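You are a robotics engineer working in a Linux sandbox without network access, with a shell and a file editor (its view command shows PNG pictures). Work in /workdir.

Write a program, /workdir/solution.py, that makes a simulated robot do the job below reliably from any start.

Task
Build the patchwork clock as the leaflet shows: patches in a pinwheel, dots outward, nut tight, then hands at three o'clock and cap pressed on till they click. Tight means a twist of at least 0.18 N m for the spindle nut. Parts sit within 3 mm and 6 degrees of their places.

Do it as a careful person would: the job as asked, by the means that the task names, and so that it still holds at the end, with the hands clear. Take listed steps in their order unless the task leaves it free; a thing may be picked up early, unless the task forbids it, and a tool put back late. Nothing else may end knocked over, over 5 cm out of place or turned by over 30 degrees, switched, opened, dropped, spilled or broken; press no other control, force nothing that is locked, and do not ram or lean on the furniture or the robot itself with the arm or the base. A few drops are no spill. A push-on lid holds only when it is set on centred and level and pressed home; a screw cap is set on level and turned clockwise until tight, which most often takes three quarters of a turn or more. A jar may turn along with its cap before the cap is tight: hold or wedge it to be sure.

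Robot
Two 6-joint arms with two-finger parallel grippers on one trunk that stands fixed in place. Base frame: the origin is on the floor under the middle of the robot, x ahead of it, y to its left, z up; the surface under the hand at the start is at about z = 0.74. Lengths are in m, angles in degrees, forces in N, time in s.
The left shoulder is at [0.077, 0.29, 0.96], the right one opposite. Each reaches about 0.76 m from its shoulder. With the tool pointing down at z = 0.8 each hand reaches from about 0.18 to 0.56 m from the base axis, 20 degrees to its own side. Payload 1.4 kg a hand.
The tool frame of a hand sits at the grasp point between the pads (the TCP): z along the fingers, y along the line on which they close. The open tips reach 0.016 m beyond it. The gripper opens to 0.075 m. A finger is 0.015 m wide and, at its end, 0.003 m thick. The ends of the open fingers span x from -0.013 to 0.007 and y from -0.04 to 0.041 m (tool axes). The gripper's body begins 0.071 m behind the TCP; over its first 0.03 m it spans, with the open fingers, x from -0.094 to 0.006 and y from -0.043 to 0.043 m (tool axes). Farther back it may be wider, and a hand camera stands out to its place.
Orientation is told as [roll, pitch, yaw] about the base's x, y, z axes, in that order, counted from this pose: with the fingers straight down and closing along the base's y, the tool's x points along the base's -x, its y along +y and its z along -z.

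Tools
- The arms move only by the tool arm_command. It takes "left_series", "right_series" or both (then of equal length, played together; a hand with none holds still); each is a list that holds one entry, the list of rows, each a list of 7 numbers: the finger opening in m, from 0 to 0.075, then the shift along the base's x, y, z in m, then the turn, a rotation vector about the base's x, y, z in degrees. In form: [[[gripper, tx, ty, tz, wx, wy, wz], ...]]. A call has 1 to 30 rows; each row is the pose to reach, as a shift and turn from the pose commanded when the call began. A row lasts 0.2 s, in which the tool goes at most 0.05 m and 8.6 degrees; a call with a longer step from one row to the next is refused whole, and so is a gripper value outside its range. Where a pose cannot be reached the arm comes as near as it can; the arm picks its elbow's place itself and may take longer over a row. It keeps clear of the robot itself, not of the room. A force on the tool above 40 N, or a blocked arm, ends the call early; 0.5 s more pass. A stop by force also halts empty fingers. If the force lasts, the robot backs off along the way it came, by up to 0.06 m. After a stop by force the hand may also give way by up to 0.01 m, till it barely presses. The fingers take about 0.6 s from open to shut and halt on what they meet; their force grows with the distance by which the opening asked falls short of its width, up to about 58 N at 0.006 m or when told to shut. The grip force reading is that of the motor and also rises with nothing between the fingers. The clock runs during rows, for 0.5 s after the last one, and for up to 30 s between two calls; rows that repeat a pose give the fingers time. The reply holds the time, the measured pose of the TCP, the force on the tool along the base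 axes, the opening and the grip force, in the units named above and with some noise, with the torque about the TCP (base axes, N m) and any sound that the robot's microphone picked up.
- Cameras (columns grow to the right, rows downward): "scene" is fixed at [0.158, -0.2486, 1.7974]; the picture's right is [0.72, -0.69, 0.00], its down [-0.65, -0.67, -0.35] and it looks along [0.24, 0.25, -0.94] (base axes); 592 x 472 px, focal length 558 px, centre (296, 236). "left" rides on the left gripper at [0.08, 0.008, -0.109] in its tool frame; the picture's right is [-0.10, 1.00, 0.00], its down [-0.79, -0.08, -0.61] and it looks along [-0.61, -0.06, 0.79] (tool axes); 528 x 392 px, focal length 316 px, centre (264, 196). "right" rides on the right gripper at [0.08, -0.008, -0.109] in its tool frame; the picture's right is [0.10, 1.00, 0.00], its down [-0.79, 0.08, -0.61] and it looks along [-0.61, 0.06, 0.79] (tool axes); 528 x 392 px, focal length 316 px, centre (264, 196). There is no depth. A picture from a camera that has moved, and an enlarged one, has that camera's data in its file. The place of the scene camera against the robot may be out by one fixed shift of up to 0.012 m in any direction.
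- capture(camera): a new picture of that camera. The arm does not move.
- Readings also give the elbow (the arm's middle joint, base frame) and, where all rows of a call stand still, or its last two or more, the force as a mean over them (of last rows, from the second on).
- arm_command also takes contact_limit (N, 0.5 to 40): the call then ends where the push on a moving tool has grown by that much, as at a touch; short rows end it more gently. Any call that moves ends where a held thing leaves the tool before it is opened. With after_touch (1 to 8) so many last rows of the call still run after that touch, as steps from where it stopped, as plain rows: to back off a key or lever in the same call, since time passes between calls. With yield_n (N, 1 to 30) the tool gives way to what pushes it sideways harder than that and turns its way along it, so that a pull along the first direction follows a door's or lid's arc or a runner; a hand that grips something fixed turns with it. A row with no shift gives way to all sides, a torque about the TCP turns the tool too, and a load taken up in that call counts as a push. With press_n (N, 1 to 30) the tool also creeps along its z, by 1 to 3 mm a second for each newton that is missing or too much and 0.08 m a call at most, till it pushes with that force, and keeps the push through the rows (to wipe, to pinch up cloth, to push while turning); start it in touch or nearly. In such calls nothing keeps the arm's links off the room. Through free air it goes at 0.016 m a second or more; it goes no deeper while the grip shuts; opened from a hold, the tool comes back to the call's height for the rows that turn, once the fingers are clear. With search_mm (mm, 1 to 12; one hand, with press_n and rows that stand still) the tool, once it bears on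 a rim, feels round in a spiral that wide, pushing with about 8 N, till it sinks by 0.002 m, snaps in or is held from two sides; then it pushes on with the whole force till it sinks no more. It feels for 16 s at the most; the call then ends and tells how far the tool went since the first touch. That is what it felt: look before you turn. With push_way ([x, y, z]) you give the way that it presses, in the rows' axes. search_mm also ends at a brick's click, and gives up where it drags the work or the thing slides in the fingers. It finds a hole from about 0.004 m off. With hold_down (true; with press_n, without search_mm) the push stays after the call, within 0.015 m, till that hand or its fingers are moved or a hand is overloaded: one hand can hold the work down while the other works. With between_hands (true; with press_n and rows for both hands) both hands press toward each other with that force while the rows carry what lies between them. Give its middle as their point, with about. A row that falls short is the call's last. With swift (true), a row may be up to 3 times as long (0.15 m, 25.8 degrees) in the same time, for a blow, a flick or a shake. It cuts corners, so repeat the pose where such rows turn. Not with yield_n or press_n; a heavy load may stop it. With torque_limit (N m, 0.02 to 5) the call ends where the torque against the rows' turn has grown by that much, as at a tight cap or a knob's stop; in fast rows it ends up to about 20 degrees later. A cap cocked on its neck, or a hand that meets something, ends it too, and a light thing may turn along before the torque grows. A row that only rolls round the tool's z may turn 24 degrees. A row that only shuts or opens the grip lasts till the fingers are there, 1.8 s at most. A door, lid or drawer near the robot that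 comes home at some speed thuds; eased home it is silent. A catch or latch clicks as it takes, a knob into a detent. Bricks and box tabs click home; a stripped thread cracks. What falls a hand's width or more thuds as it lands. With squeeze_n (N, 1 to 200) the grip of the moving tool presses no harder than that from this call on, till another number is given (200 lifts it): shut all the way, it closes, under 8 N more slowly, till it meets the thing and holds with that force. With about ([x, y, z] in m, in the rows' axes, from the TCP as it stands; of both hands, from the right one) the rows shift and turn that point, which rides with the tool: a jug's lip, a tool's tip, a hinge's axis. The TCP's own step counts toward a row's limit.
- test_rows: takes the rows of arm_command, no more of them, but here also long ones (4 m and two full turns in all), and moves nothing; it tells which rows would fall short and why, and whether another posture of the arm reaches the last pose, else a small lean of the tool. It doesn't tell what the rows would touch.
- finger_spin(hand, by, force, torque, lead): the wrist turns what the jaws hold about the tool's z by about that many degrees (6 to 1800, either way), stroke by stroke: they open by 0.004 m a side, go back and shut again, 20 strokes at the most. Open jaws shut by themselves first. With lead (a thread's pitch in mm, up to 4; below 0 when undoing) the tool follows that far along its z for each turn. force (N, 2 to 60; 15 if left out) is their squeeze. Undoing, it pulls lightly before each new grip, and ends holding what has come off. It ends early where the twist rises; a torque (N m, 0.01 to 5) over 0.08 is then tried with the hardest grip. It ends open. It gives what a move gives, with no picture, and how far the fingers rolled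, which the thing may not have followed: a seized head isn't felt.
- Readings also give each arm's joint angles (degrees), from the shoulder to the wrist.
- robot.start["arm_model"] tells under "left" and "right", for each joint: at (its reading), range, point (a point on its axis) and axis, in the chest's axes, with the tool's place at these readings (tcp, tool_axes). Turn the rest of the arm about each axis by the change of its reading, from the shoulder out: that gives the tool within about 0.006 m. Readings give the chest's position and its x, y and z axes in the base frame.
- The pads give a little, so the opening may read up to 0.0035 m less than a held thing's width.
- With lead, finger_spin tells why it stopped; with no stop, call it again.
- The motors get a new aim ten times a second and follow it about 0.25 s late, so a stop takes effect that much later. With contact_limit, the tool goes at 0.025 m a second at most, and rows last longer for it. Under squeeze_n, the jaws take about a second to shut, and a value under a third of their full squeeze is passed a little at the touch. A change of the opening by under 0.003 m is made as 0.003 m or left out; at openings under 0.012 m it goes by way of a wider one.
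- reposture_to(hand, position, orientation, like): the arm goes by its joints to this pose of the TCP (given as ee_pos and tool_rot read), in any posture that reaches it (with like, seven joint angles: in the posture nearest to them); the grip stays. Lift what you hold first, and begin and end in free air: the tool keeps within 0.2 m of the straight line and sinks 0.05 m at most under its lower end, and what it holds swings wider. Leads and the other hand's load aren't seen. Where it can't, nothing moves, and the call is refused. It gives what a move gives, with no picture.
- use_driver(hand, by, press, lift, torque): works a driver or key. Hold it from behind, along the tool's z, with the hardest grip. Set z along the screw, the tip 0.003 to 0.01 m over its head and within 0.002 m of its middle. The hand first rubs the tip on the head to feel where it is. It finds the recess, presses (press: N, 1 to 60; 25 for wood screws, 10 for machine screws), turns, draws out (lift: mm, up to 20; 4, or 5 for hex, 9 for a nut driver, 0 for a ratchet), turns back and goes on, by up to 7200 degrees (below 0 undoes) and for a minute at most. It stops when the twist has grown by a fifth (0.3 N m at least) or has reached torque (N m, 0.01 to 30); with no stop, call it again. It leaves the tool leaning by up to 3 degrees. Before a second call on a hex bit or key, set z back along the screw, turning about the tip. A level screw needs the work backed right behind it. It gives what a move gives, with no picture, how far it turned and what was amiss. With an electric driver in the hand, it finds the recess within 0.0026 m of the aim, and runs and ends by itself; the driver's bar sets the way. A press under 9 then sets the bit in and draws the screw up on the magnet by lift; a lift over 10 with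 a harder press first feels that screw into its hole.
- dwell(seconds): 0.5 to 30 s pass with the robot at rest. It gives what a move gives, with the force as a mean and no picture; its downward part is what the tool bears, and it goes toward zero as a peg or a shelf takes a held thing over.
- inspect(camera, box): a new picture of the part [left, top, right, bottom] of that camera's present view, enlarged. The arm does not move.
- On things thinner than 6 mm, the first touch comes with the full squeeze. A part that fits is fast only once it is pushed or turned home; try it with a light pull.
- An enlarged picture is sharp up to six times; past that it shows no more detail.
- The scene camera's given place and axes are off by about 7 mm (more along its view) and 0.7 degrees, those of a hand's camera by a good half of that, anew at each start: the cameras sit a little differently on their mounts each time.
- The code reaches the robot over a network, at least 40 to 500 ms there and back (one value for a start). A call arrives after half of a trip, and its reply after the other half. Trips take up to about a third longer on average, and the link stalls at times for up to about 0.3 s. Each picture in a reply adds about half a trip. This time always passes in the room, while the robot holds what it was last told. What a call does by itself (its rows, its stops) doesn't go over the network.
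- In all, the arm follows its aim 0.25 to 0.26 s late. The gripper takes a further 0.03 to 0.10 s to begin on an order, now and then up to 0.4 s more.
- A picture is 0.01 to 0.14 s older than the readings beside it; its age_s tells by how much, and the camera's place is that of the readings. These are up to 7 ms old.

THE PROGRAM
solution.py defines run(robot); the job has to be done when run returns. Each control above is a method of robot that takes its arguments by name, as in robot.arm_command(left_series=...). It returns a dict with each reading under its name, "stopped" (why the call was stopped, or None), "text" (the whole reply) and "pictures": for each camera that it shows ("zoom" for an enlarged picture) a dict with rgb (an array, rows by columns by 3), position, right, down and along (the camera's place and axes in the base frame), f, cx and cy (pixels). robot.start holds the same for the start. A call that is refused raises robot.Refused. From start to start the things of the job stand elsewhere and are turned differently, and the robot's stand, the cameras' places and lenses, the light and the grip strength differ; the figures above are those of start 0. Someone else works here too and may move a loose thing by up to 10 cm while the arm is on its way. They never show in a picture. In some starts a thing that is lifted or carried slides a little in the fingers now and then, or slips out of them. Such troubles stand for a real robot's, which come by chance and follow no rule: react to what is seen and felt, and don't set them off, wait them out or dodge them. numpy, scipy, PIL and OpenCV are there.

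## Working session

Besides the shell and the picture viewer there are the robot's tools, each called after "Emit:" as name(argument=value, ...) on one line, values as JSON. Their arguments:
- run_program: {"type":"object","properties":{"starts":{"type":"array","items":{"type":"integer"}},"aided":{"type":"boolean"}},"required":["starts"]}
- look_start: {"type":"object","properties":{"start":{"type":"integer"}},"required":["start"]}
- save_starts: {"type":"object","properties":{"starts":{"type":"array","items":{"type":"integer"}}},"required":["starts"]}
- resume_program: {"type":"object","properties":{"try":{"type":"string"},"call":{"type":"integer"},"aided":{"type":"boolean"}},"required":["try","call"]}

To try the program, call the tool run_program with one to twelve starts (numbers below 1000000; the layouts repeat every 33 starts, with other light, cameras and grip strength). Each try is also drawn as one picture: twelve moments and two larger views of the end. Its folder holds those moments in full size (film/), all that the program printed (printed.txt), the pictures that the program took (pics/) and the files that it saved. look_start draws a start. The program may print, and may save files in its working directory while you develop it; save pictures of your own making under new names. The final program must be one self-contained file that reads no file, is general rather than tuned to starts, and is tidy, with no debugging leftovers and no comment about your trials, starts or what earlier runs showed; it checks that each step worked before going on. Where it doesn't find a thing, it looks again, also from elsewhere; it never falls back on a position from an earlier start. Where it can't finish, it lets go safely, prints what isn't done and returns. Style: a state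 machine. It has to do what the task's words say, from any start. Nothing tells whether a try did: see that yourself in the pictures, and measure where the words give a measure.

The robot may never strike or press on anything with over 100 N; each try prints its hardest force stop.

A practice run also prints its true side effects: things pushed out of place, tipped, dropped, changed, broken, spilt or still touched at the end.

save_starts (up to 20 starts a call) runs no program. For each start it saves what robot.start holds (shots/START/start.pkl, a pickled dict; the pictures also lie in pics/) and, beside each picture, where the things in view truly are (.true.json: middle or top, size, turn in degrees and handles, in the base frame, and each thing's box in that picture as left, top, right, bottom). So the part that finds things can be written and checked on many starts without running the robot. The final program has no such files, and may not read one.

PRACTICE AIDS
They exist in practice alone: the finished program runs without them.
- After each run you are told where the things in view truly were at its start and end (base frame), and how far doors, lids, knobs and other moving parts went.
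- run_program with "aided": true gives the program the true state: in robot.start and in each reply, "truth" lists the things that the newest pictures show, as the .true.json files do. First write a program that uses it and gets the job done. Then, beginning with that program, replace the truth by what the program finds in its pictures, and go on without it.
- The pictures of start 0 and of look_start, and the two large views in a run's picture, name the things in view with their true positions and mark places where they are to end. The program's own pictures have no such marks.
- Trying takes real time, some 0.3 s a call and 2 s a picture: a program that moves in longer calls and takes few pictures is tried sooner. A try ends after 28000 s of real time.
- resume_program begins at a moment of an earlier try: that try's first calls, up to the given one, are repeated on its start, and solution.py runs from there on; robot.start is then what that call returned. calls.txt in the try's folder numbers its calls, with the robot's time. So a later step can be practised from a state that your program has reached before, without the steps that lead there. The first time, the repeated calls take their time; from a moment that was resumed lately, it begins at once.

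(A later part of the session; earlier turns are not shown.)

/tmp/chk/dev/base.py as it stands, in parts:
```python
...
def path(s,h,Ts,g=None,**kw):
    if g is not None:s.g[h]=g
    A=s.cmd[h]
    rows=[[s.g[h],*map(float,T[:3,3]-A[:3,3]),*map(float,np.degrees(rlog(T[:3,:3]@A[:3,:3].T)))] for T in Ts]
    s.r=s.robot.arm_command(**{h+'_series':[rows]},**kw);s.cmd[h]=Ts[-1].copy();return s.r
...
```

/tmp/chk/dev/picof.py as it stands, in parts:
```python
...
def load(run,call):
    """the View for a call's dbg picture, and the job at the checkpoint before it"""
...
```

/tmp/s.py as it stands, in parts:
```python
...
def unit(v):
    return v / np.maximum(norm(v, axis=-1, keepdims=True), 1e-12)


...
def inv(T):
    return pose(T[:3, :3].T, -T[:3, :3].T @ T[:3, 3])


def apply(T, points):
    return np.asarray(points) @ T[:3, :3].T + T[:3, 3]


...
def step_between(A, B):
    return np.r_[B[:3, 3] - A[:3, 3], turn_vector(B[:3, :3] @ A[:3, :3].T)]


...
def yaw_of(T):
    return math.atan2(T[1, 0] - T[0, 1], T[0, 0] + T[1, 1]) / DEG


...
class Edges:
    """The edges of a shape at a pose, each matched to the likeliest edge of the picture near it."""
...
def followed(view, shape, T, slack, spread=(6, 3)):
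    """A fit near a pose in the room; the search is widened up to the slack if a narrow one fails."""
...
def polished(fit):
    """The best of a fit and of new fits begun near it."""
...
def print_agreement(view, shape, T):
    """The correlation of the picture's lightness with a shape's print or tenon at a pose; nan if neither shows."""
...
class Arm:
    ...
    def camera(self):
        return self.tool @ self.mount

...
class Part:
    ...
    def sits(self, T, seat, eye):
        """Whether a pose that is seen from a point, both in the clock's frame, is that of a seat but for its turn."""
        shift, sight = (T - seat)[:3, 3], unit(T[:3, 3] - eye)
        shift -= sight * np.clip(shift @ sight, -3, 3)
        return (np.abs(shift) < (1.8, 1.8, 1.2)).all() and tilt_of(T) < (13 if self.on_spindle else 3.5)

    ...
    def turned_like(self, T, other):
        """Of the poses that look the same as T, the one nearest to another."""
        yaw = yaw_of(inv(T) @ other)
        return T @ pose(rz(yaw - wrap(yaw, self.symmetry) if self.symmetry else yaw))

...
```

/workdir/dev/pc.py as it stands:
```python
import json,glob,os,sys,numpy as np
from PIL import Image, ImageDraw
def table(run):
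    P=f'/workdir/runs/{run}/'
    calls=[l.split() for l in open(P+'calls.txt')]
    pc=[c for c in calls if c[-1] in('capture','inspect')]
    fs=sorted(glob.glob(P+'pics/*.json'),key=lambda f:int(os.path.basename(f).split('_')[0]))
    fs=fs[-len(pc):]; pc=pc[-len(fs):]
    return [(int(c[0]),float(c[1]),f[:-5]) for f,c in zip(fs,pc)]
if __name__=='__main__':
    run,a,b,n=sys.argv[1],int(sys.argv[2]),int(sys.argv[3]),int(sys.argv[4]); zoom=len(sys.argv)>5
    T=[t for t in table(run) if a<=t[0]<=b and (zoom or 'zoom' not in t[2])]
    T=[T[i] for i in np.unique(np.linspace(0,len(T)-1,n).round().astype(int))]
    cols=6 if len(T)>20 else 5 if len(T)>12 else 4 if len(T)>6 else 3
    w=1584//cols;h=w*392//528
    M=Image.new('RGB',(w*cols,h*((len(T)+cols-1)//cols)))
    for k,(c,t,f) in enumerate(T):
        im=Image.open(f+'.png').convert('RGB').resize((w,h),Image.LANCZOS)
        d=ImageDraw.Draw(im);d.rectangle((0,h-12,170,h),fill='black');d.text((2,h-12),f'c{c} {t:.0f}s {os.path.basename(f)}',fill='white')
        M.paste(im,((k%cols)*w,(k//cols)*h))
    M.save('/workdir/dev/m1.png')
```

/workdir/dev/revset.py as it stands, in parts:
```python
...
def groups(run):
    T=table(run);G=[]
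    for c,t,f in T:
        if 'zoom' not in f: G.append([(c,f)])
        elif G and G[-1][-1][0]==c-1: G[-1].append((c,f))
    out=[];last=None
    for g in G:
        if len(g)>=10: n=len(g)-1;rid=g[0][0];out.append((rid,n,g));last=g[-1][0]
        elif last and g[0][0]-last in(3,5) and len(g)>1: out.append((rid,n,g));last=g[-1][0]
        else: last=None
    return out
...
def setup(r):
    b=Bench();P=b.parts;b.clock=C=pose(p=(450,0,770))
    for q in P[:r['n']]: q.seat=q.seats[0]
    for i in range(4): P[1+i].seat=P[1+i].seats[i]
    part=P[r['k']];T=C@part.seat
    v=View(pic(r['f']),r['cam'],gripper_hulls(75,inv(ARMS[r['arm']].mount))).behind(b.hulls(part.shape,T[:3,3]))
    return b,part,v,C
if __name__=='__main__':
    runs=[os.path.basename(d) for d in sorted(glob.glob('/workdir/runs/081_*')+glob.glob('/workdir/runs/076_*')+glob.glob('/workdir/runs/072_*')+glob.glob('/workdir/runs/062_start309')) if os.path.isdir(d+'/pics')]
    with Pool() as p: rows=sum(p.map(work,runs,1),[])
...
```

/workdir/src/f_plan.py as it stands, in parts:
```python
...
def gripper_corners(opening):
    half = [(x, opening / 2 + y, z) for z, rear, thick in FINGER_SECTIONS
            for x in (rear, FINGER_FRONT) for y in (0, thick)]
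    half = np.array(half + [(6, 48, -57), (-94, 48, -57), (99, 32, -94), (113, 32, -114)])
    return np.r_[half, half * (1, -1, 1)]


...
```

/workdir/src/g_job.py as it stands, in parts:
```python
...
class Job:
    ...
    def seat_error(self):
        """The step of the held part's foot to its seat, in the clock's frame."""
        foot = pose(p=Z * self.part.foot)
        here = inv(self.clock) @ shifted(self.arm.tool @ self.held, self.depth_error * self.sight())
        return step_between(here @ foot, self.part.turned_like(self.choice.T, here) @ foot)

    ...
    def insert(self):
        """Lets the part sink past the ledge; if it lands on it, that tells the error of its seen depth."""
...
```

View /workdir/dev/m365e.png

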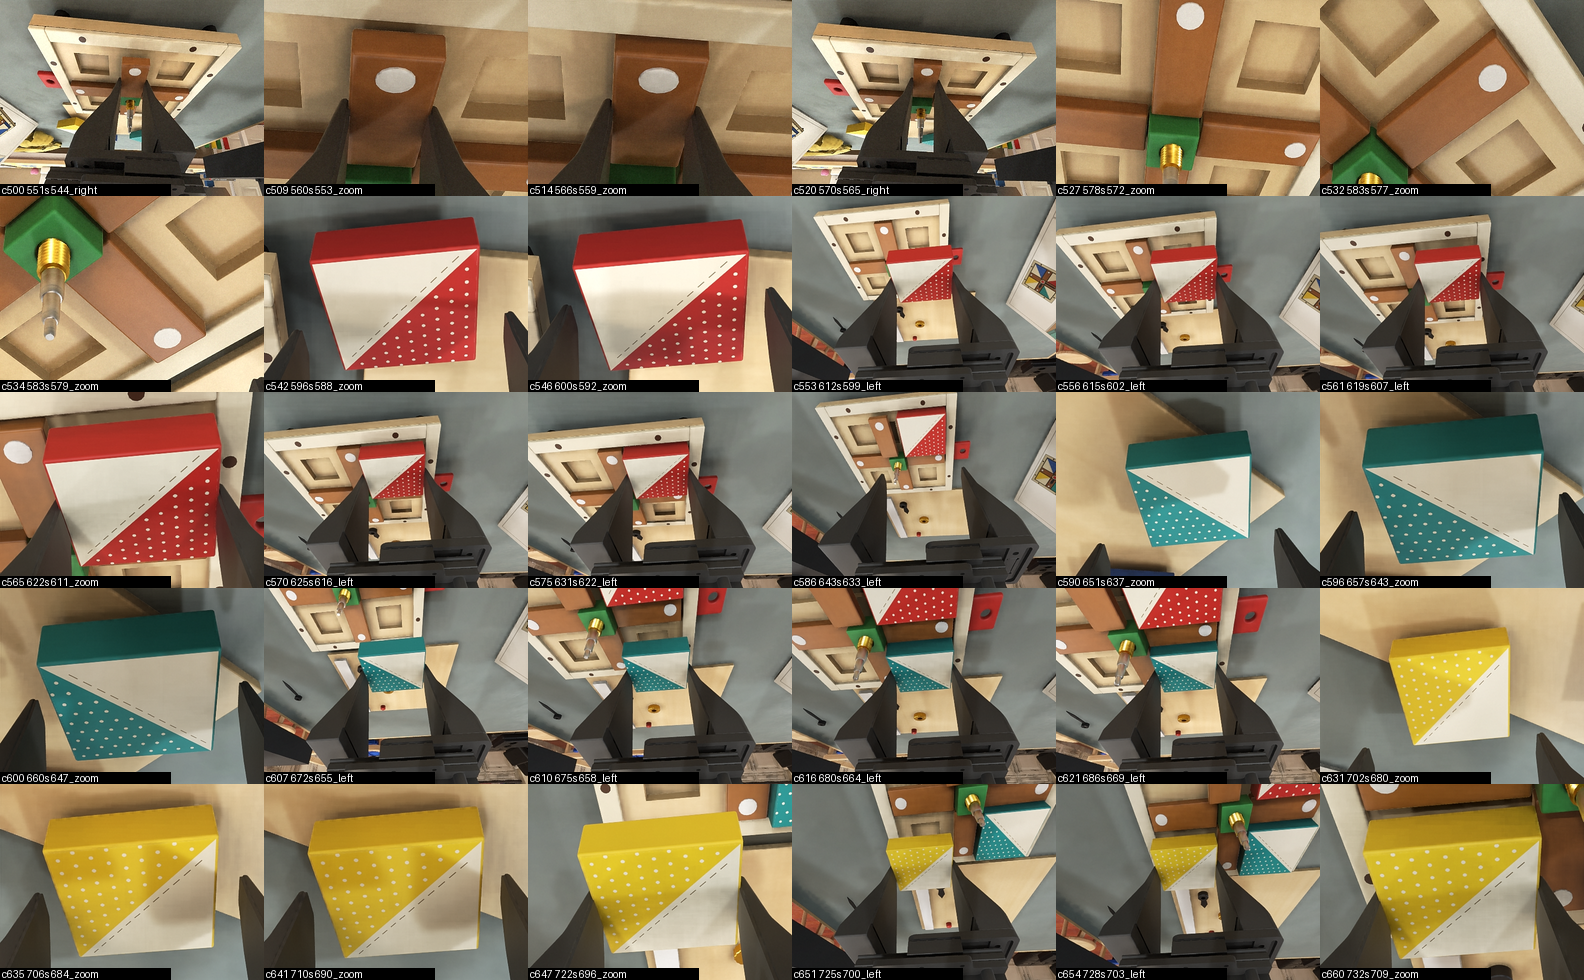

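```bash
cd /workdir; sed -i "s/if len(g)>=10: n=len(g)-1/if 10<=len(g)<=14: n=len(g)-1/; s#+glob.glob('/workdir/runs/072_\*')#+glob.glob('/workdir/runs/072_start333')#" dev/revset.py; (timeout 400 python3 dev/revset.py > dev/revset.log 2>&1 &) ; python3 dev/pc.py 081_start365 570 587 9 z; cp dev/m1.png dev/m365f.png; sed -n 560,590p runs/081_start365/calls.txt | awk '{printf "%s:%s:%s ", $1,$2,substr($4,1,3)}'; sed -n 1,130p src/f_plan.py
```

```text
560:618.9:arm 561:619.0:cap 562:620.3:arm 563:620.4:cap 564:621.7:arm 565:621.8:ins 566:621.9:cap 567:624.0:arm 568:624.8:arm 569:624.9:ins 570:625.1:cap 571:628.0:arm 572:630.0:arm 573:630.8:arm 574:630.9:ins 575:631.0:cap 576:632.3:arm 577:634.3:arm 578:635.1:arm 579:635.2:ins 580:635.4:cap 581:636.3:arm 582:637.7:arm 583:639.9:arm 584:641.7:arm 585:642.9:arm 586:643.0:cap 587:643.1:ins 588:649.7:arm 589:650.5:rep 590:650.6:ins from e_world import *  #DEV


# ---------------------------------------------------------------- planning

HOVER = 32.0
STROKE_HOVER = 16.0
SLIDE = 45.0
SHOVING, ROCKING = (49, 20), (-22, 13)  # between which places along a strip the fingers move to work it home
RUBBING_OVAL = (13, 5)  # how far they rub along and across it
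RELAY_COST = 3.0
PITCHES = (-42, -30, -20, -10, 0, 6, 12, 18, 24, 30, 36, 42)
HUB_FACET = 22.5  # a hand's hub rolls in the fingers unless it is gripped at a multiple of this angle
TRUNK_FRONT, TRUNK_TOP = 165.0, 960.0
FINGER_Z, FINGER_REAR, FINGER_THICKNESS = np.array(FINGER_SECTIONS)[::-1].T


def gripper_corners(opening):
    half = [(x, opening / 2 + y, z) for z, rear, thick in FINGER_SECTIONS
            for x in (rear, FINGER_FRONT) for y in (0, thick)]
    half = np.array(half + [(6, 48, -57), (-94, 48, -57), (99, 32, -94), (113, 32, -114)])
    return np.r_[half, half * (1, -1, 1)]


def clearance(T, narrowest, widest, points):
    """How far the gripper stays from some points while its fingers move between two openings."""
    x, y, z = apply(inv(T), points).T
    y = np.abs(y)
    finger = np.max([x - FINGER_FRONT, 0.75 * (np.interp(z, FINGER_Z, FINGER_REAR) - x), narrowest / 2 - y,
                     y - widest / 2 - np.interp(z, FINGER_Z, FINGER_THICKNESS), z - FINGER_Z[-1]], axis=0)
    palm = np.max([np.abs(x + 44) - 53, y - 51, z + 54], axis=0)
    camera = np.max([np.abs(x - 56) - 60, y - 36, z + 88], axis=0)
    return np.min([finger, palm, camera], initial=50)


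OUTER_CORNERS = gripper_corners(50)


def strain(arm, T, fine=False):
    """The cost of a tool pose for its nearness to the joints' limits and the trunk; fine work needs a bent elbow."""
    q = arm.joints_for(T)
    if q is None or T[1, 3] * arm.side < -230:
        return math.inf
    cost = 2.5 * np.exp(-np.minimum(q - LOWEST, HIGHEST - q) / (5, 5, 8, 4, 5, 5)).sum()
    cost += fine * 1.8 * math.exp((38 - q[2]) / 9)
    if T[0, 3] < 380:
        corners = apply(forward(arm.side, q), OUTER_CORNERS)
        gap = np.maximum(corners[:, 0] - TRUNK_FRONT, corners[:, 2] - TRUNK_TOP).min()
        cost += 4 * math.exp(-gap / 10) if gap > -10 else math.inf
    return cost


def grasp_pose(part, azimuth, pitch, along=0.0):
    """The tool in the part's frame; the azimuth is the way that the camera faces."""
    R = ry(-pitch) @ DOWN
    lowest = min((R @ (x, 0, FINGER_Z[-1]))[2] for x in (FINGER_FRONT, FINGER_REAR[-1]))
    pad = R @ (0.5 + max(pitch, 0) / 12, 0, 12)
    return pose(rz(azimuth)) @ pose(R, (along - pad[0], 0, part.tips - lowest))


def width_across(part, grasp):
    return np.ptp(part.body @ grasp[:3, 1])


@dataclass
class Choice:
    """An arm, a pose (its meaning is the planner's), the opening that has room there, and a cost."""
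    cost: float = math.inf
    arm: Arm = None
    T: np.ndarray = None
    opening: float = WIDE_OPEN


def cheapest(choices):
    return min([Choice(), *choices], key=lambda choice: choice.cost)


class Planner:
    """Weighs the ways to take one part and to put it somewhere."""

    def __init__(self, bench, arms, part):
        self.bench, self.arms, self.part = bench, arms, part
        self.points = bench.obstacles(part.shape)
        self._near = {}

    def room(self, T, width, rise):
        """The cost of a tool pose and of the way to it for their nearness to things, and the best opening."""
        key = tuple(np.rint(T[:2, 3] / 40))
        if key not in self._near:
            self._near[key] = self.points[norm(self.points[:, :2] - np.multiply(key, 40), axis=1) < 140]
        points, found = self._near[key], []
        corners = apply(T, gripper_corners(width + 10))
        if corners[:, 2].min() < TABLE - 0.5 or self.bench.near_leaflet(corners):
            return math.inf, 0
        points = points[points[:, 2] > corners[:, 2].min() - 0.5]
        for spare, penalty in ((8, 0), (5, 0.3), (3, 1.0)):
            opening = min(width + 2 * spare, WIDE_OPEN)
            gap = min(clearance(shifted(T, rise * share), width, opening, points) for share in (0, 0.35))
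            found.append((penalty + 4 * math.exp(-gap / 1.5) if gap > -1.5 else math.inf, opening))
            if gap > 4:
                break
        return min(found)

    def grasps(self, any_way=False):
        """Grasps with their costs; any_way adds those that are only fit for moving the part about."""
        part = self.part
        step = {"square": 90, "patch": 90, "strip": 90 if any_way else 180, "hand": HUB_FACET}.get(part.kind, 15)
        offsets = (0, -10) if part.kind in ("strip", "patch") and not any_way else (0,)
        for azimuth, pitch, along in itertools.product(np.arange(0, 360, step), PITCHES, offsets):
            over_blade = part.kind == "hand" and abs(wrap(azimuth, 180)) > 30
            grasp = shifted(grasp_pose(part, azimuth, pitch, along), 1.7 * over_blade * Z)
            if any_way:
                yield ((pitch - 6) / 26) ** 2 + 1.5 * over_blade, grasp
            elif not over_blade:
                yield self.unfitness(grasp) - along / 25, grasp

    def unfitness(self, grasp):
        """The cost of seating a part with a grasp that gives the camera a poor view of it."""
        pitch = math.atan2(-grasp[2, 0], -grasp[2, 2]) / DEG
        askew = abs(math.asin(np.clip(grasp[0, 1], -1, 1))) / DEG
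        if askew > {"strip": 50, "hand": 35}.get(self.part.kind, 90):
            return math.inf
        return ((pitch - 6) / 14) ** 2 + self.part.shape.bladed * (askew / (25 if grasp[0, 0] > 0 else 17)) ** 2

    def taking(self, arm, T, grasp):
        """The best way to close on the part at a pose; the choice's pose is the tool's in the part's frame."""
        tool, width, found = T @ grasp, width_across(self.part, grasp), []
        slope, pivot = math.asin(tool[2, 1]) / DEG, pose(p=apply(tool, TIPS))
        fair_roll = 6 if self.part.kind == "strip" else 12  # a strip flips between fingers that meet it aslant
        for lift, roll in itertools.product((0, 2.5, 5), (0,) if tilt_of(T) < 1 else (0, slope / 2, slope)):
```

View /workdir/dev/m365f.png

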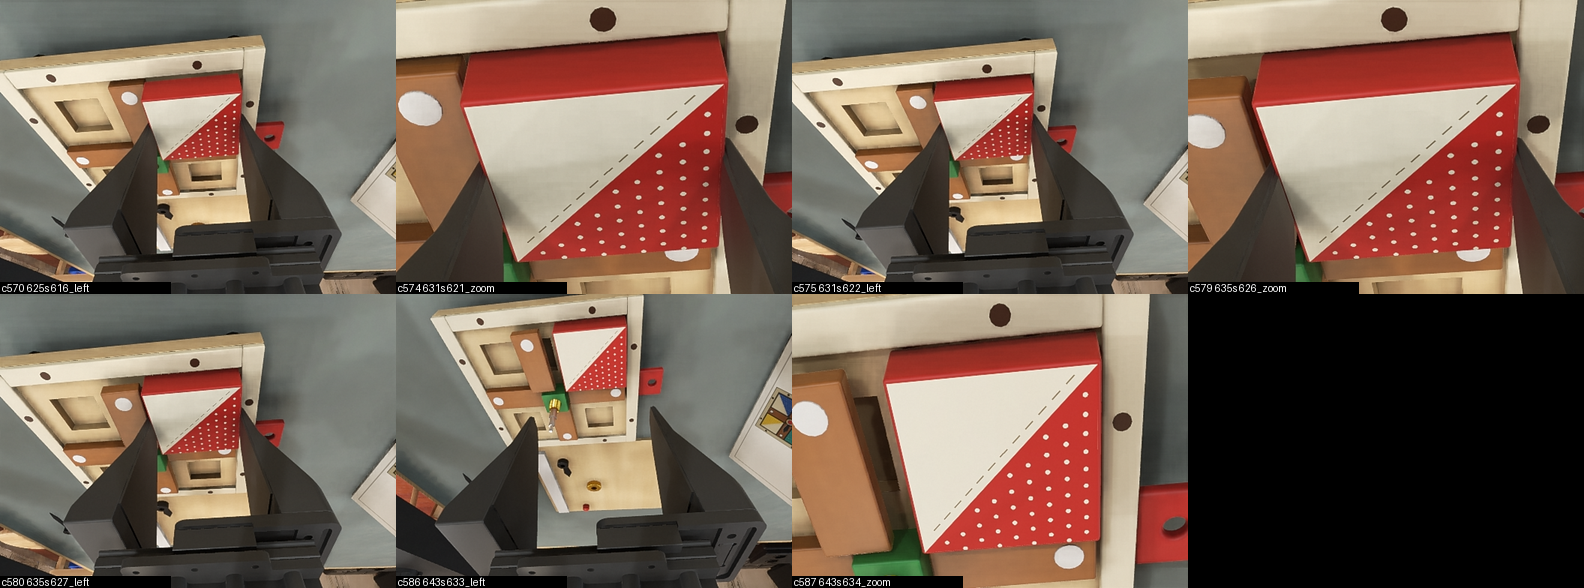

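```bash
cd /workdir; cat dev/revset.log; ls -d runs/*/ck | wc -l; ls -d runs/*/ck | tail -30 | tr '\n' ' '; cat > dev/tipgap.py <<'E'
import sys; sys.path.insert(0,'/workdir/dev')
from devsol import *
import glob,pickle
TR['f']=open('/dev/null','w')
class U(pickle.Unpickler):
    def persistent_load(s,i): return None
out=[]
for f in sorted(glob.glob('/workdir/runs/0[5-7]*/ck/*_release.pkl'))[-420:]:
    try: j=U(open(f,'rb')).load()
    except Exception as e: continue
    if j.part.kind=='patch' and j.held is not None:
        c=apply(inv(j.held),gripper_corners(j.arm.width));out.append((c[:,2].min(),j.part.tips,-j.seat_error()[2]))
out=np.array(out);print(len(out));print(np.sort(out[:,0]));print(set(out[:,1]));print(out[np.argsort(out[:,0]),2])
E
timeout 100 python3 dev/tipgap.py; sed -n 130,235p src/f_plan.py; sed -n 260,343p src/f_plan.py
```

```text
165
runs/056_start217/ck runs/056_start218/ck runs/056_start219/ck runs/056_start220/ck runs/057_start217/ck runs/058_start211/ck runs/059_start221/ck runs/059_start222/ck runs/059_start223/ck runs/059_start224/ck runs/059_start225/ck runs/059_start226/ck runs/059_start227/ck runs/059_start228/ck runs/059_start229/ck runs/059_start230/ck runs/059_start231/ck runs/059_start232/ck runs/060_start240/ck runs/060_start241/ck runs/060_start242/ck runs/060_start243/ck runs/060_start244/ck runs/060_start245/ck runs/061_start242/ck runs/066_start309/ck runs/068_start309/ck runs/073_start333/ck runs/074_start333/ck runs/075_start309/ck 130
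[ 5.7   7.76  7.84  7.96  8.04  8.27  8.27  8.27  8.37  8.38  8.41  8.44  8.44  8.45  8.49  8.5   8.51  8.51  8.53  8.53  8.58  8.59  8.63  8.63  8.63  8.64  8.64  8.67  8.7   8.73  8.75  8.8   8.81  8.81  8.84  8.86  8.9   8.93  8.95  8.96  8.96
  8.97  8.98  8.99  9.02  9.02  9.04  9.05  9.07  9.08  9.09  9.1   9.11  9.12  9.12  9.17  9.18  9.21  9.24  9.25  9.27  9.28  9.29  9.3   9.33  9.34  9.34  9.37  9.38  9.38  9.38  9.4   9.41  9.44  9.45  9.45  9.46  9.47  9.47  9.48  9.49  9.5
  9.51  9.51  9.51  9.52  9.53  9.54  9.55  9.55  9.56  9.59  9.6   9.62  9.63  9.64  9.64  9.66  9.66  9.67  9.68  9.69  9.69  9.72  9.72  9.78  9.8   9.83  9.83  9.85  9.9   9.92  9.93  9.95  9.95  9.96  9.96 10.01 10.01 10.02 10.03 10.05 10.05
 10.05 10.07 10.1  10.12 10.15 10.24 11.03]
{np.float64(9.5)}
[0.67 1.18 1.23 0.98 1.36 0.63 1.14 0.95 0.89 1.3  0.73 0.8  0.58 0.92 0.68 1.09 0.5  0.71 1.16 1.01 0.65 0.94 1.05 0.69 0.95 0.4  1.49 1.05 1.09 1.1  0.56 0.64 0.56 1.05 0.72 1.42 0.83 1.25 0.7  0.83 1.22 0.91 0.63 1.17 0.6  0.83 1.28 1.03 0.95
 1.15 1.16 0.8  0.89 0.75 0.73 0.47 1.11 0.54 1.05 0.76 0.8  1.16 1.26 0.94 0.56 1.22 0.93 0.52 0.85 0.79 0.78 0.94 0.84 1.3  0.59 1.49 0.75 1.29 1.18 1.04 0.86 1.13 0.8  1.06 0.77 0.69 0.95 0.89 0.76 1.05 0.53 0.96 1.   0.81 1.1  1.41 1.06 0.6
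 0.56 1.5  0.73 1.32 0.56 0.61 0.76 0.85 0.61 1.09 1.36 0.83 1.22 0.95 0.06 1.37 0.95 0.67 0.86 0.98 0.91 0.89 0.57 0.4  0.53 0.87 0.99 0.42 0.95 0.97 1.16 0.51]
        for lift, roll in itertools.product((0, 2.5, 5), (0,) if tilt_of(T) < 1 else (0, slope / 2, slope)):
            rolled = pivot @ pose(turn(unit(np.cross(Z, tool[:3, 1])) * roll), lift * Z) @ inv(pivot) @ tool
            rise = way_out(rolled)
            cost = (roll / fair_roll) ** 2 + lift ** 3 / 20 + (angle(rolled[:3, 2], -Z) / 50) ** 2
            cost += strain(arm, rolled, True)
            if cost < cheapest(found).cost and strain(arm, shifted(rolled, rise)) < math.inf:
                crowding, opening = self.room(rolled, width + 9 * abs(roll) * DEG, rise)
                found.append(Choice(cost + crowding, arm, inv(T) @ rolled, opening))
        return cheapest(found)

    def seating(self, arm, grasp):
        """The best seat for the part when it is held so; the choice's pose is the seat."""
        width, found = width_across(self.part, grasp), []
        for seat in self.bench.free_seats(self.part):
            tool = self.bench.clock @ seat @ grasp
            cost = strain(arm, self.bench.clock @ self.part.above(seat) @ grasp)
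            if cost < math.inf:
                found.append((max(cost, strain(arm, tool, True)), seat, tool))
        best = Choice()
        for cost, seat, tool in sorted(found, key=lambda entry: entry[0]):
            if cost + 0.05 < best.cost:
                crowding, opening = self.room(tool, width, 30 * Z)
                best = cheapest([best, Choice(cost + crowding, arm, seat, opening)])
        return best

    @cached_property
    def seatable(self):
        """Each arm and grasp with which the part could be seated, with its cost."""
        found, known = [], {}
        for arm, (cost, grasp) in itertools.product(self.arms, self.grasps()):
            key = (arm.name, round(grasp[2, 0], 3)) if self.part.symmetry < 360 else len(known)
            if key not in known:
                known[key] = self.seating(arm, grasp).cost
            found.append((cost + known[key], arm, grasp))
        return sorted((entry for entry in found if entry[0] < math.inf), key=lambda entry: entry[0])

    def direct(self, T, limit=math.inf):
        """The best way to take the part from a pose straight to its seat."""
        best = Choice()
        for cost, arm, grasp in self.seatable:
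            if cost + 0.1 < min(best.cost, limit):
                choice = self.taking(arm, T, grasp)
                best = cheapest([best, replace(choice, cost=choice.cost + cost + self.shunned(arm, grasp))])
        return best

    def shunned(self, arm, grasp):
        return sum(1.5 for name, failed in self.part.failed_grasps
                   if name == arm.name and norm(step_between(failed, grasp)[3:]) < 20)

    @cached_property
    def free_places(self):
        """Level places with room round them, those that are easiest for both arms first."""
        cells = np.array(list(itertools.product(range(280, 500, 20), range(-200, 320, 20), [TABLE])), float)
        things = self.points[self.points[:, 2] > TABLE + 6.5]
        gaps = cKDTree(things[:, :2]).query(cells[:, :2])[0] - norm(self.part.shape.corners[:, :2], axis=1).max()
        levels = np.array([self.bench.level(cells, margin) for margin in (-28, 28)])
        cells[:, 2] = levels[0]
        costs = np.hypot(cells[:, 0] - 60, np.abs(cells[:, 1]) + 300) / 40 + 6 * np.exp(-gaps / 20)
        places = []
        for i in np.argsort(costs):
            if gaps[i] > 10 and levels[0, i] == levels[1, i] and not self.bench.over_clock(cells[i]):
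                if len(places) < 3 and all(norm(cells[i] - place) > 65 for place in places):
                    places.append(cells[i])
        return places

    @cached_property
    def stages(self):
        """Poses on the table from which the part could go straight to its seat, with the cost of that."""
        poses = [pose(rz(yaw), place - self.part.foot * Z) for place in self.free_places
                 for yaw in range(0, self.part.symmetry or 1, 30)]
        found = [(self.direct(T).cost, T) for T in poses]
        return sorted(((cost, T @ pose(rz(yaw))) for cost, T in found if cost < math.inf
                       for yaw in range(0, 360, self.part.symmetry or 30)), key=lambda entry: entry[0])

    def staging(self, arm, grasp):
        """The best place to set the part down when it is held so; the choice's pose is the part's."""
        best, lowest = Choice(), apply(grasp, gripper_corners(width_across(self.part, grasp) + 10))[:, 2].min()
        for cost, T in self.stages:
            fall = max(0, TABLE + 1 - T[2, 3] - lowest)
            tool = shifted(T @ grasp, fall * Z)
            cost += strain(arm, tool) if fall < 6 else math.inf
            if cost + 0.1 < best.cost and strain(arm, shifted(tool, way_out(tool))) < math.inf:
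                crowding, opening = self.room(tool, width_across(self.part, grasp), way_out(tool))
                best = cheapest([best, Choice(cost + crowding, arm, T, opening)])
        return best

    def righting(self, arm, grasp):
        """The best way to let go of the part so that it falls toward upright; the choice's pose is the part's."""
        part, width, leans = self.part, width_across(self.part, grasp), []
        load, gripper = apply(inv(grasp), part.shape.corners), gripper_corners(width + 12)
        for pitch, roll in itertools.product(range(-64, 65, 8), range(-56, 57, 8)):
            R = rx(roll) @ ry(-pitch) @ DOWN
            height = max(-(load @ R[2]).min(), 1 - (gripper @ R[2]).min())
            tilt = tilt_of(part.upright(pose(R) @ inv(grasp)))
            falling = apply(inv(grasp), part.body) if part.shape.bladed and tilt < 70 else load
            leans.append((tilt / 8 + (height + (falling @ R[2]).min()) / 3 + abs(pitch) / 100, R, height))
        best = Choice()
        for cost, R, height in sorted(leans, key=lambda entry: entry[0])[:80]:
            for place, yaw in itertools.product(self.free_places, range(0, 360, 30)) if cost + 0.5 < best.cost else ():
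                tool = pose(rz(yaw) @ R, place + height * Z - rz(yaw) @ R @ load.mean(0) * (1, 1, 0))
                effort = strain(arm, tool) + strain(arm, shifted(tool, way_out(tool)))
                if cost + effort < best.cost:
                    crowding, opening = self.room(tool, width, way_out(tool))
                    best = cheapest([best, Choice(cost + effort + crowding, arm, tool @ inv(grasp), opening)])
        return best

            choice = Choice() if along_blade else self.taking(arm, part.T, grasp)
            if choice.arm:
                poor_view = part.shape.bladed and by_faces and grasp[0, 0] < 0
                toppling = part.kind == "strip" and abs(grasp[0, 1]) < 0.5
                cost = self.righting(arm, grasp).cost + self.shunned(arm, grasp) + 1.5 * poor_view + 5 * toppling
                found.append(replace(choice, cost=choice.cost + cost))
        return cheapest(found)

    def first_grasp(self):
        """The grasp that begins the best way to the seat, straight or by a stage on the table."""
        if tilt_of(self.part.T) > TUMBLED:
            return self.tumbled_grasp()
        if self.bench.threaded(self.part, self.part.T):
            return self.direct(self.part.T)
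        best = self.direct(self.part.T)
        if self.seatable and best.cost > self.seatable[0][0] + RELAY_COST * (1 + self.part.relays):
            takings = []
            for arm, (cost, grasp) in itertools.product(self.arms, self.grasps(True)):
                choice = self.taking(arm, self.part.T, grasp)
                cost += choice.cost + self.shunned(arm, grasp) + RELAY_COST * (1 + self.part.relays)
                takings.append((replace(choice, cost=cost), grasp))
            for choice, grasp in sorted(takings, key=lambda entry: entry[0].cost):
                if self.stages and choice.cost + self.stages[0][0] + 0.2 < best.cost:
                    best = cheapest([best, replace(choice, cost=choice.cost + self.staging(choice.arm, grasp).cost)])
        return best if best.arm else self.tumbled_grasp()

    def touching(self):
        """The best way to set the shut fingers on top of the part; the choice's pose is the tool's."""
        part, way, found = self.part, self.way_free(), []
        top = np.r_[apply(part.T, part.hub)[:2], apply(part.T, part.shape.corners)[:, 2].max()]
        for arm, yaw, pitch, roll in itertools.product(self.arms, range(0, 360, 30), *[range(-45, 46, 15)] * 2):
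            R = rz(yaw) @ rx(roll) @ ry(-pitch) @ DOWN
            tool = pose(R, top - FINGER_Z[-1] * R[:, 2])
            cost = angle(R[:, 2], -Z) / 15 + strain(arm, tool, True) + self.shunned(arm, inv(part.T) @ tool)
            if cost < cheapest(found).cost and strain(arm, shifted(tool, way_out(tool))) < math.inf:
                crowding = max(self.room(shifted(tool, share * way), 0, way_out(tool))[0] for share in (0, 0.5, 1))
                found.append(Choice(cost + 3 * crowding, arm, tool, 0.0))
        return cheapest(found)

    def way_free(self):
        """The slide over the table that takes the part away from other things and toward easy reach."""
        place = apply(self.part.T, self.part.hub)
        things = self.points[self.points[:, 2] > self.bench.level(place[None])[0] + 3]
        ways = at_height(circle(SLIDE, 24), 0)
        x, y, _ = (place + ways).T
        gaps = cKDTree(things[:, :2]).query(np.c_[x, y])[0] - self.part.shape.span / 2
        return ways[(np.hypot(x - 380, y / 2) / 10 + np.exp(-gaps / 15)).argmin()]


def longest_stroke(arm, nut, place):
    """The grasp from which an arm turns the nut at a place farthest; the choice's pose is in the room's axes."""
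    found = []
    for pitch in (14, 20, 26, 32):
        grasps = [shifted(grasp_pose(nut, heading(arm, place) + swing, pitch), 1.5 * Z)
                  for swing in range(-130, 131, 5)]
        angles = [arm.joints_for(shifted(grasp, place + STROKE_HOVER * Z)) for grasp in grasps]
        usable = [q is not None and (np.minimum(q - LOWEST, HIGHEST - q) > 6).all() for q in angles]
        for end in np.flatnonzero(usable):
            length = len(list(itertools.takewhile(bool, usable[end::-1])))
            cost = pitch / 2 - length + 4 * strain(arm, shifted(grasps[end], place), True)
            found.append(Choice(cost, arm, grasps[end], 50))
    return cheapest(found)


def heading(arm, point):
    return math.atan2(point[1] - 300 * arm.side, point[0] - 60) / DEG


def way_out(tool):
    """The step from a grasp to the pose from which it is approached."""
    return HOVER * unit(Z - 2 * tool[:3, 2])


def viewpoint(arm, target, distance, swing=0.0, roll=0.0, pitch=0.0):
    """Joint angles at which an arm's camera sees a point above its fingertips, leaning out as far as it must."""
    sight = arm.mount[:3, :3] @ unit(np.array([0, -0.25, 1]))
    for ease, lean in itertools.product((1, 0.6, 0), (0, 6, -6, 12, -12, 18, -20, 24, 30, 36)):
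        R = rz(heading(arm, target) + ease * swing) @ ry(-pitch - lean) @ rx(ease * roll) @ DOWN
        T = pose(R, target - R @ (arm.mount[:3, 3] + distance * sight))
        T[2, 3] = max(T[2, 3], CLOCK_FLOOR + SPINDLE_TOP + 55)
        q = arm.joints_for(T)
        if q is not None and T[1, 3] * arm.side > -180 and 200 < T[0, 3] < 570 and strain(arm, T) < 4:
            return q
    return None
```

```bash
cd /workdir; while pgrep -f revset.py >/dev/null; do sleep 2; done; cat dev/revset.log; cat > dev/revfit.py <<'E'
from revset import *
def one(r):
    b,part,v,C=setup(r);seat=part.seat
    fit=polished(followed(v,part.shape,C@seat,4,(4,4)))
    T=part.turned_like(inv(C)@fit.in_room,seat);eye=apply(inv(C),v.camera[:3,3])
    seen=max(fit.score,fit.body_score)>.4 and not fit.lacks_print
    there=seen and part.sits(T,seat,eye)
    true=fit.score>.4 and abs(yaw_of(inv(seat)@T))<5
    e=Edges(v,part.shape,inv(v.camera)@C@seat,4)
    return dict(r,grade=(2 if true else 1) if there else 0,score=fit.score,share=fit.share_seen,share0=e.share_seen,step=step_between(np.eye(4),inv(seat)@T),eye=unit(apply(inv(seat),eye)),pr=print_agreement(v,part.shape,fit.T),pr0=print_agreement(v,part.shape,inv(v.camera)@C@seat))
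if __name__=='__main__':
    rows=[r for r in pickle.load(open('/workdir/dev/revset.pkl','rb')) if 1<=r['k']<=4]
    with Pool() as p: out=p.map(one,rows,4)
    pickle.dump(out,open('/workdir/dev/revfit.pkl','wb'))
    import collections
    G=collections.defaultdict(list)
    for r in out: G[r['run'],r['rid'],r['k']].append(r)
    print(len(G),len(out))
    for key,g in G.items():
        if len(g)>1 or g[0]['grade']<2:
            print(key,'n',g[0]['n'])
            for r in g: print('    ',r['c'],r['grade'],f"sc {r['score']:.2f} sh {r['share']:.2f} sh0 {r['share0']:.2f} pr {r['pr']:.2f} pr0 {r['pr0']:.2f}",r['step'],r['eye'])
    print(np.percentile([r['score'] for r in out if r['grade']==2],[0,1,5,10,25,50,75]))
E
cd dev; time timeout 300 python3 revfit.py
```

```text
26 287
109 151
('062_start309', 705, 2) n 9
     709 0 sc 0.67 sh 0.72 sh0 0.62 pr 0.93 pr0 0.93 [  0.25  -2.96  -0.93 -16.4   -0.84   0.1 ] [0.06 0.26 0.96]
     718 2 sc 0.57 sh 0.41 sh0 0.50 pr 0.93 pr0 0.92 [ 0.1  -0.41  0.34  1.62  1.38  1.57] [-0.29  0.25  0.92]
('062_start309', 1156, 4) n 13
     1184 0 sc 0.86 sh 0.18 sh0 0.35 pr 0.95 pr0 0.89 [ 0.77  1.19 -0.68 -0.74  4.61  0.1 ] [-0.34 -0.26  0.9 ]
     1188 0 sc 0.92 sh 0.33 sh0 0.46 pr 0.95 pr0 0.91 [-0.67  0.79  0.14 -0.43  4.68  0.04] [-0.01 -0.26  0.97]
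     1192 0 sc 0.86 sh 0.45 sh0 0.46 pr 0.93 pr0 0.90 [ 1.25 -0.97 -0.61 -2.94  5.05  0.91] [-0.42  0.1   0.9 ]
('072_start333', 849, 2) n 9
     853 2 sc 0.47 sh 0.58 sh0 0.58 pr 0.93 pr0 0.93 [ 0.37 -0.36 -1.18  0.76 -1.41  0.15] [0.07 0.47 0.88]
     866 2 sc 0.59 sh 0.90 sh0 0.95 pr 0.93 pr0 0.91 [-0.28 -0.19 -0.81 -1.92  0.83  0.55] [ 0.33 -0.05  0.94]
('072_start333', 1150, 4) n 10
     1169 0 sc 0.75 sh 0.80 sh0 0.76 pr 0.94 pr0 0.14 [ 3.26  0.11  4.53 -0.14 -7.18  0.73] [-0.58  0.05  0.82]
     1179 0 sc 0.82 sh 1.00 sh0 0.90 pr 0.92 pr0 0.67 [ 3.57  0.1   4.71 -0.02 -8.44  0.75] [0.53 0.03 0.85]
     1191 0 sc 0.79 sh 1.00 sh0 0.90 pr 0.91 pr0 0.70 [ 3.49  0.06  4.48  0.13 -8.35  0.7 ] [0.52 0.03 0.85]
     1195 0 sc 0.45 sh 0.09 sh0 0.33 pr nan pr0 nan [ -0.92   1.18   0.85 -31.18   1.08   7.26] [-0.38 -0.72  0.58]
     1201 0 sc 0.95 sh 0.50 sh0 0.46 pr 0.94 pr0 0.11 [ 3.35  0.23  4.28  0.08 -8.16  1.05] [-0.35 -0.44  0.83]
     1209 0 sc 0.73 sh 0.79 sh0 0.76 pr 0.94 pr0 0.14 [ 4.12 -0.03  3.43  0.07 -9.97  1.02] [-0.58  0.04  0.81]
('072_start333', 1333, 4) n 10
     1347 0 sc 0.82 sh 1.00 sh0 0.90 pr 0.92 pr0 0.86 [ 4.82  0.12  4.57 -0.07 -8.69  0.04] [0.52 0.04 0.85]
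     1360 0 sc 0.92 sh 0.52 sh0 0.46 pr 0.94 pr0 0.02 [ 5.12  0.71  3.75  0.44 -8.41  0.23] [-0.35 -0.44  0.83]
     1368 0 sc 0.89 sh 0.80 sh0 0.76 pr 0.94 pr0 -0.02 [ 4.92  0.08  4.16 -0.22 -8.99  0.11] [-0.58  0.04  0.81]
('072_start333', 1654, 4) n 13
     1671 0 sc 0.85 sh 0.91 sh0 0.81 pr 0.93 pr0 0.85 [ 4.54  0.18  5.22 -0.18 -7.19  0.03] [0.53 0.04 0.85]
     1678 0 sc 0.95 sh 0.42 sh0 0.33 pr 0.94 pr0 nan [ 5.08  1.08  3.98  0.3  -8.5   0.5 ] [-0.38 -0.72  0.58]
     1693 0 sc 0.84 sh 0.65 sh0 0.51 pr 0.95 pr0 nan [ 5.03  0.08  3.98 -0.1  -9.27  0.23] [-0.59  0.05  0.81]
('072_start333', 1654, 2) n 13
     1672 0 sc 0.84 sh 0.18 sh0 0.16 pr nan pr0 nan [1.35 0.1  1.65 0.58 6.31 0.22] [-0.72 -0.03  0.7 ]
     1679 2 sc 0.69 sh 0.33 sh0 0.39 pr nan pr0 nan [ 0.33 -0.9  -0.58 -0.45 -1.09  1.41] [0.07 0.78 0.63]
('076_start345', 716, 2) n 9
     730 0 sc 0.68 sh 0.49 sh0 0.49 pr 0.90 pr0 0.93 [-1.36  0.1   2.87 -6.47  0.06 -0.07] [-0.33  0.42  0.85]
('076_start345', 805, 2) n 9
     819 0 sc 0.68 sh 0.51 sh0 0.49 pr 0.90 pr0 0.89 [-3.01  2.59  7.26 -4.01  2.97 -1.71] [-0.33  0.42  0.85]
('076_start345', 905, 2) n 9
     918 0 sc 0.32 sh 0.35 sh0 0.36 pr -0.19 pr0 -0.17 [ -5.63  -7.56  -2.04 -17.21 -13.97  -2.51] [-0.7  -0.15  0.7 ]
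     954 0 sc 0.28 sh 0.43 sh0 0.49 pr 0.24 pr0 0.41 [-0.54 -6.19  3.77 -6.68 15.62 -5.  ] [-0.34  0.42  0.84]
     968 0 sc 0.25 sh 0.42 sh0 0.33 pr 0.00 pr0 -0.18 [-5.19 -1.17  9.39 -1.89 -3.3  -2.66] [-0.72 -0.15  0.68]
('076_start349', 1038, 1) n 10
     1052 2 sc 0.81 sh 0.36 sh0 0.60 pr 0.94 pr0 0.91 [ 0.47  1.22 -2.21 -0.88 -1.02  0.08] [-0.02 -0.44  0.9 ]
     1054 2 sc 0.51 sh 0.60 sh0 0.60 pr 0.93 pr0 0.91 [ 0.22  0.58 -0.51 -0.58 -0.4  -0.29] [-0.02 -0.44  0.9 ]
('076_start350', 1147, 1) n 10
     1162 2 sc 0.72 sh 0.48 sh0 0.58 pr 0.93 pr0 0.94 [ 0.56  0.72 -2.79 -0.32 -1.82 -0.73] [-0.07 -0.28  0.96]
     1166 2 sc 0.81 sh 0.48 sh0 0.53 pr 0.93 pr0 0.92 [ 1.32  0.01 -2.51  2.34 -0.06 -0.66] [-0.39  0.14  0.91]
('076_start353', 698, 2) n 9
     711 0 sc 0.71 sh 0.58 sh0 0.50 pr 0.91 pr0 0.92 [-0.57 -1.5   1.95 -9.4  -2.72  0.56] [-0.29  0.26  0.92]
     715 2 sc 0.86 sh 0.70 sh0 0.71 pr 0.93 pr0 0.93 [-0.79 -0.02 -2.49 -0.05  2.55  0.33] [ 0.13 -0.1   0.99]
('076_start353', 988, 1) n 10
     990 0 sc 0.76 sh 0.48 sh0 0.47 pr 0.89 pr0 0.90 [-1.72 -0.3   3.72  4.82  1.65  0.57] [-0.37 -0.33  0.87]
     1002 0 sc 0.79 sh 0.72 sh0 0.62 pr 0.91 pr0 0.92 [ 0.04  1.77  0.84 12.62 -1.86 -0.53] [ 0.03 -0.24  0.97]
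     1007 2 sc 0.81 sh 0.55 sh0 0.53 pr 0.94 pr0 0.93 [ 1.83 -0.06 -2.57  0.36 -0.47 -0.6 ] [-0.5   0.08  0.86]
('076_start353', 988, 2) n 10
     991 0 sc 0.76 sh 0.52 sh0 0.45 pr 0.88 pr0 0.90 [-7.66  2.57 12.36 -1.68  3.42 -1.13] [-0.48  0.21  0.85]
     1003 2 sc 0.85 sh 0.48 sh0 0.53 pr 0.94 pr0 0.94 [ 0.53  0.1  -1.14 -1.44 -1.38 -0.55] [-0.37 -0.17  0.91]
('076_start353', 1254, 2) n 13
     1257 0 sc 0.75 sh 0.49 sh0 0.41 pr 0.89 pr0 0.91 [-7.28  2.52 11.75 -2.03  3.28 -1.31] [-0.48  0.22  0.85]
     1271 2 sc 0.82 sh 0.45 sh0 0.50 pr 0.94 pr0 0.94 [ 0.77  0.2  -1.57 -1.54 -1.29 -0.57] [-0.37 -0.17  0.91]
('076_start355', 762, 2) n 9
     766 0 sc 0.58 sh 0.74 sh0 0.69 pr 0.90 pr0 0.93 [  1.59   0.83  12.5   -4.17 -14.81   2.23] [0.02 0.15 0.99]
     775 0 sc 0.66 sh 0.58 sh0 0.50 pr 0.90 pr0 0.93 [ -0.68  -1.22   2.73 -11.13  -3.68   0.72] [-0.26  0.27  0.93]
     779 2 sc 0.89 sh 0.71 sh0 0.71 pr 0.93 pr0 0.92 [-0.27 -0.18 -0.1  -2.01 -0.06 -0.04] [ 0.1  -0.14  0.99]
('076_start355', 990, 2) n 10
     994 2 sc 0.56 sh 0.69 sh0 0.69 pr 0.93 pr0 0.92 [ 0.1   0.13 -0.95  0.72 -2.17  0.11] [0.02 0.16 0.99]
     1005 0 sc 0.65 sh 0.48 sh0 0.49 pr 0.89 pr0 0.92 [  0.37  -1.94   0.03 -10.52  -5.18   1.15] [-0.27  0.27  0.93]
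     1010 2 sc 0.89 sh 0.71 sh0 0.71 pr 0.93 pr0 0.92 [-0.14 -0.44  0.08 -3.35 -0.54  0.06] [ 0.11 -0.13  0.99]
('076_start356', 988, 1) n 10
     1003 0 sc 0.66 sh 0.61 sh0 0.60 pr 0.89 pr0 0.90 [-0.13  0.9   0.75  5.37 -0.93 -0.86] [-0.01 -0.36  0.93]
('081_start358', 1149, 3) n 9
     1151 2 sc 0.94 sh 0.31 sh0 0.30 pr nan pr0 nan [-0.24 -0.04  0.2  -0.57 -0.22  0.57] [0.29 0.76 0.59]
     1152 2 sc 0.93 sh 0.31 sh0 0.30 pr nan pr0 nan [-0.26  0.04  0.26 -0.74  0.03  0.23] [0.29 0.76 0.59]
     1153 2 sc 0.94 sh 0.31 sh0 0.30 pr nan pr0 nan [-0.2   0.17  0.36 -0.54 -0.08  0.4 ] [0.29 0.76 0.59]
('081_start358', 1149, 4) n 9
     1154 0 sc 0.00 sh 0.00 sh0 0.00 pr nan pr0 nan [ 0.  0.  0.  0. -0.  0.] [ 0.67 -0.41  0.61]
('081_start358', 1202, 1) n 9
     1205 0 sc 0.00 sh 0.00 sh0 0.00 pr nan pr0 nan [0. 0. 0. 0. 0. 0.] [-0.38 -0.65  0.66]
     1206 0 sc 0.00 sh 0.00 sh0 0.00 pr nan pr0 nan [0. 0. 0. 0. 0. 0.] [-0.38 -0.65  0.66]
('081_start358', 1202, 4) n 9
     1207 0 sc 0.61 sh 0.10 sh0 0.07 pr 0.61 pr0 nan [ -0.22   0.77   8.7    1.48 179.28   1.01] [ 0.61 -0.3   0.74]
('081_start359', 682, 3) n 9
     685 0 sc 0.71 sh 0.72 sh0 0.71 pr 0.90 pr0 0.91 [ 2.16 -0.5   8.89  5.04 -8.44 -1.49] [ 0.11 -0.18  0.98]
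     695 2 sc 0.93 sh 0.65 sh0 0.70 pr 0.94 pr0 0.91 [ 0.34  0.18 -0.15  1.57 -0.23 -0.1 ] [0.09 0.16 0.98]
('081_start362', 818, 2) n 9
     831 0 sc 0.66 sh 0.56 sh0 0.51 pr 0.91 pr0 0.91 [ -3.09   0.55   8.41 -10.77   1.55  -0.42] [-0.32  0.23  0.92]
     835 2 sc 0.71 sh 0.77 sh0 1.00 pr 0.93 pr0 0.91 [-0.44 -0.18 -1.57 -2.88  1.45  0.7 ] [ 0.24 -0.07  0.97]
('081_start363', 790, 2) n 9
     794 0 sc 0.69 sh 0.70 sh0 0.62 pr 0.91 pr0 0.92 [  1.64   0.35   6.11  -7.98 -10.13   2.78] [0.03 0.28 0.96]
     803 0 sc 0.60 sh 0.65 sh0 0.51 pr 0.90 pr0 0.91 [-6.11  3.53 14.66 -1.82  2.37 -0.68] [-0.32  0.24  0.92]
     807 0 sc 0.87 sh 0.61 sh0 1.00 pr 0.93 pr0 0.91 [-0.25 -0.3  -1.57 -3.49  1.45  0.6 ] [ 0.14 -0.08  0.99]
     817 2 sc 0.55 sh 0.71 sh0 0.69 pr 0.89 pr0 0.89 [-0.36 -0.47  1.23  0.11  1.7   0.47] [-0.71 -0.02  0.7 ]
     821 2 sc 0.71 sh 0.44 sh0 0.44 pr 0.94 pr0 0.92 [ 0.41 -0.4  -0.37 -0.05  0.25  0.19] [-0.23  0.61  0.75]
('081_start363', 1087, 2) n 10
     1091 0 sc 0.67 sh 0.70 sh0 0.62 pr 0.91 pr0 0.94 [  1.57   0.27   5.8   -6.45 -10.09   2.96] [0.02 0.28 0.96]
     1102 0 sc 0.70 sh 0.55 sh0 0.50 pr 0.91 pr0 0.92 [-4.24  1.73 10.38 -4.15  1.86 -0.37] [-0.32  0.24  0.92]
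     1107 0 sc 0.89 sh 0.71 sh0 1.00 pr 0.93 pr0 0.93 [ 0.24 -0.75  0.28 -4.09 -0.67  0.3 ] [ 0.14 -0.07  0.99]
     1118 2 sc 0.57 sh 0.66 sh0 0.62 pr 0.92 pr0 0.92 [ 2.46 -0.5  -1.37 -0.13  0.96  0.42] [-0.71 -0.03  0.7 ]
('081_start365', 809, 2) n 9
     822 0 sc 0.83 sh 0.61 sh0 0.50 pr 0.93 pr0 0.41 [-0.9   1.18  7.   18.32  1.9  -1.01] [-0.3   0.26  0.92]
     826 2 sc 0.81 sh 0.71 sh0 0.71 pr 0.94 pr0 0.76 [ 0.27 -1.7   2.65  1.99 -1.04 -0.3 ] [ 0.13 -0.11  0.98]
('081_start365', 1068, 2) n 10
     1083 0 sc 0.84 sh 0.59 sh0 0.49 pr 0.93 pr0 0.41 [-0.83  1.14  6.69 18.23  1.57 -0.82] [-0.3   0.26  0.92]
     1087 2 sc 0.80 sh 0.71 sh0 0.71 pr 0.94 pr0 0.77 [ 0.25 -1.53  2.37  2.6  -1.04 -0.19] [ 0.14 -0.11  0.98]
('081_start365', 1312, 2) n 13
     1344 0 sc 0.85 sh 0.54 sh0 0.49 pr 0.93 pr0 0.41 [-0.69  1.06  6.41 18.13  1.78 -0.88] [-0.3   0.26  0.92]
     1348 2 sc 0.79 sh 0.71 sh0 0.71 pr 0.94 pr0 0.76 [ 0.29 -1.63  2.32  2.18 -0.78 -0.18] [ 0.14 -0.11  0.98]
('081_start366', 1361, 2) n 13
     1378 0 sc 0.77 sh 0.20 sh0 0.31 pr nan pr0 nan [-0.07 -0.51 -3.78  0.12  2.84  0.09] [-0.72  0.    0.69]
('081_start378', 706, 2) n 9
     723 0 sc 0.83 sh 0.36 sh0 0.56 pr 0.93 pr0 0.59 [-4.37  0.34 -4.01 -2.94  0.25  0.21] [ 0.39 -0.23  0.89]
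[0.47 0.51 0.55 0.57 0.8  0.87 0.92]
real	0m14.754s
user	0m28.035s
sys	0m0.636s
```

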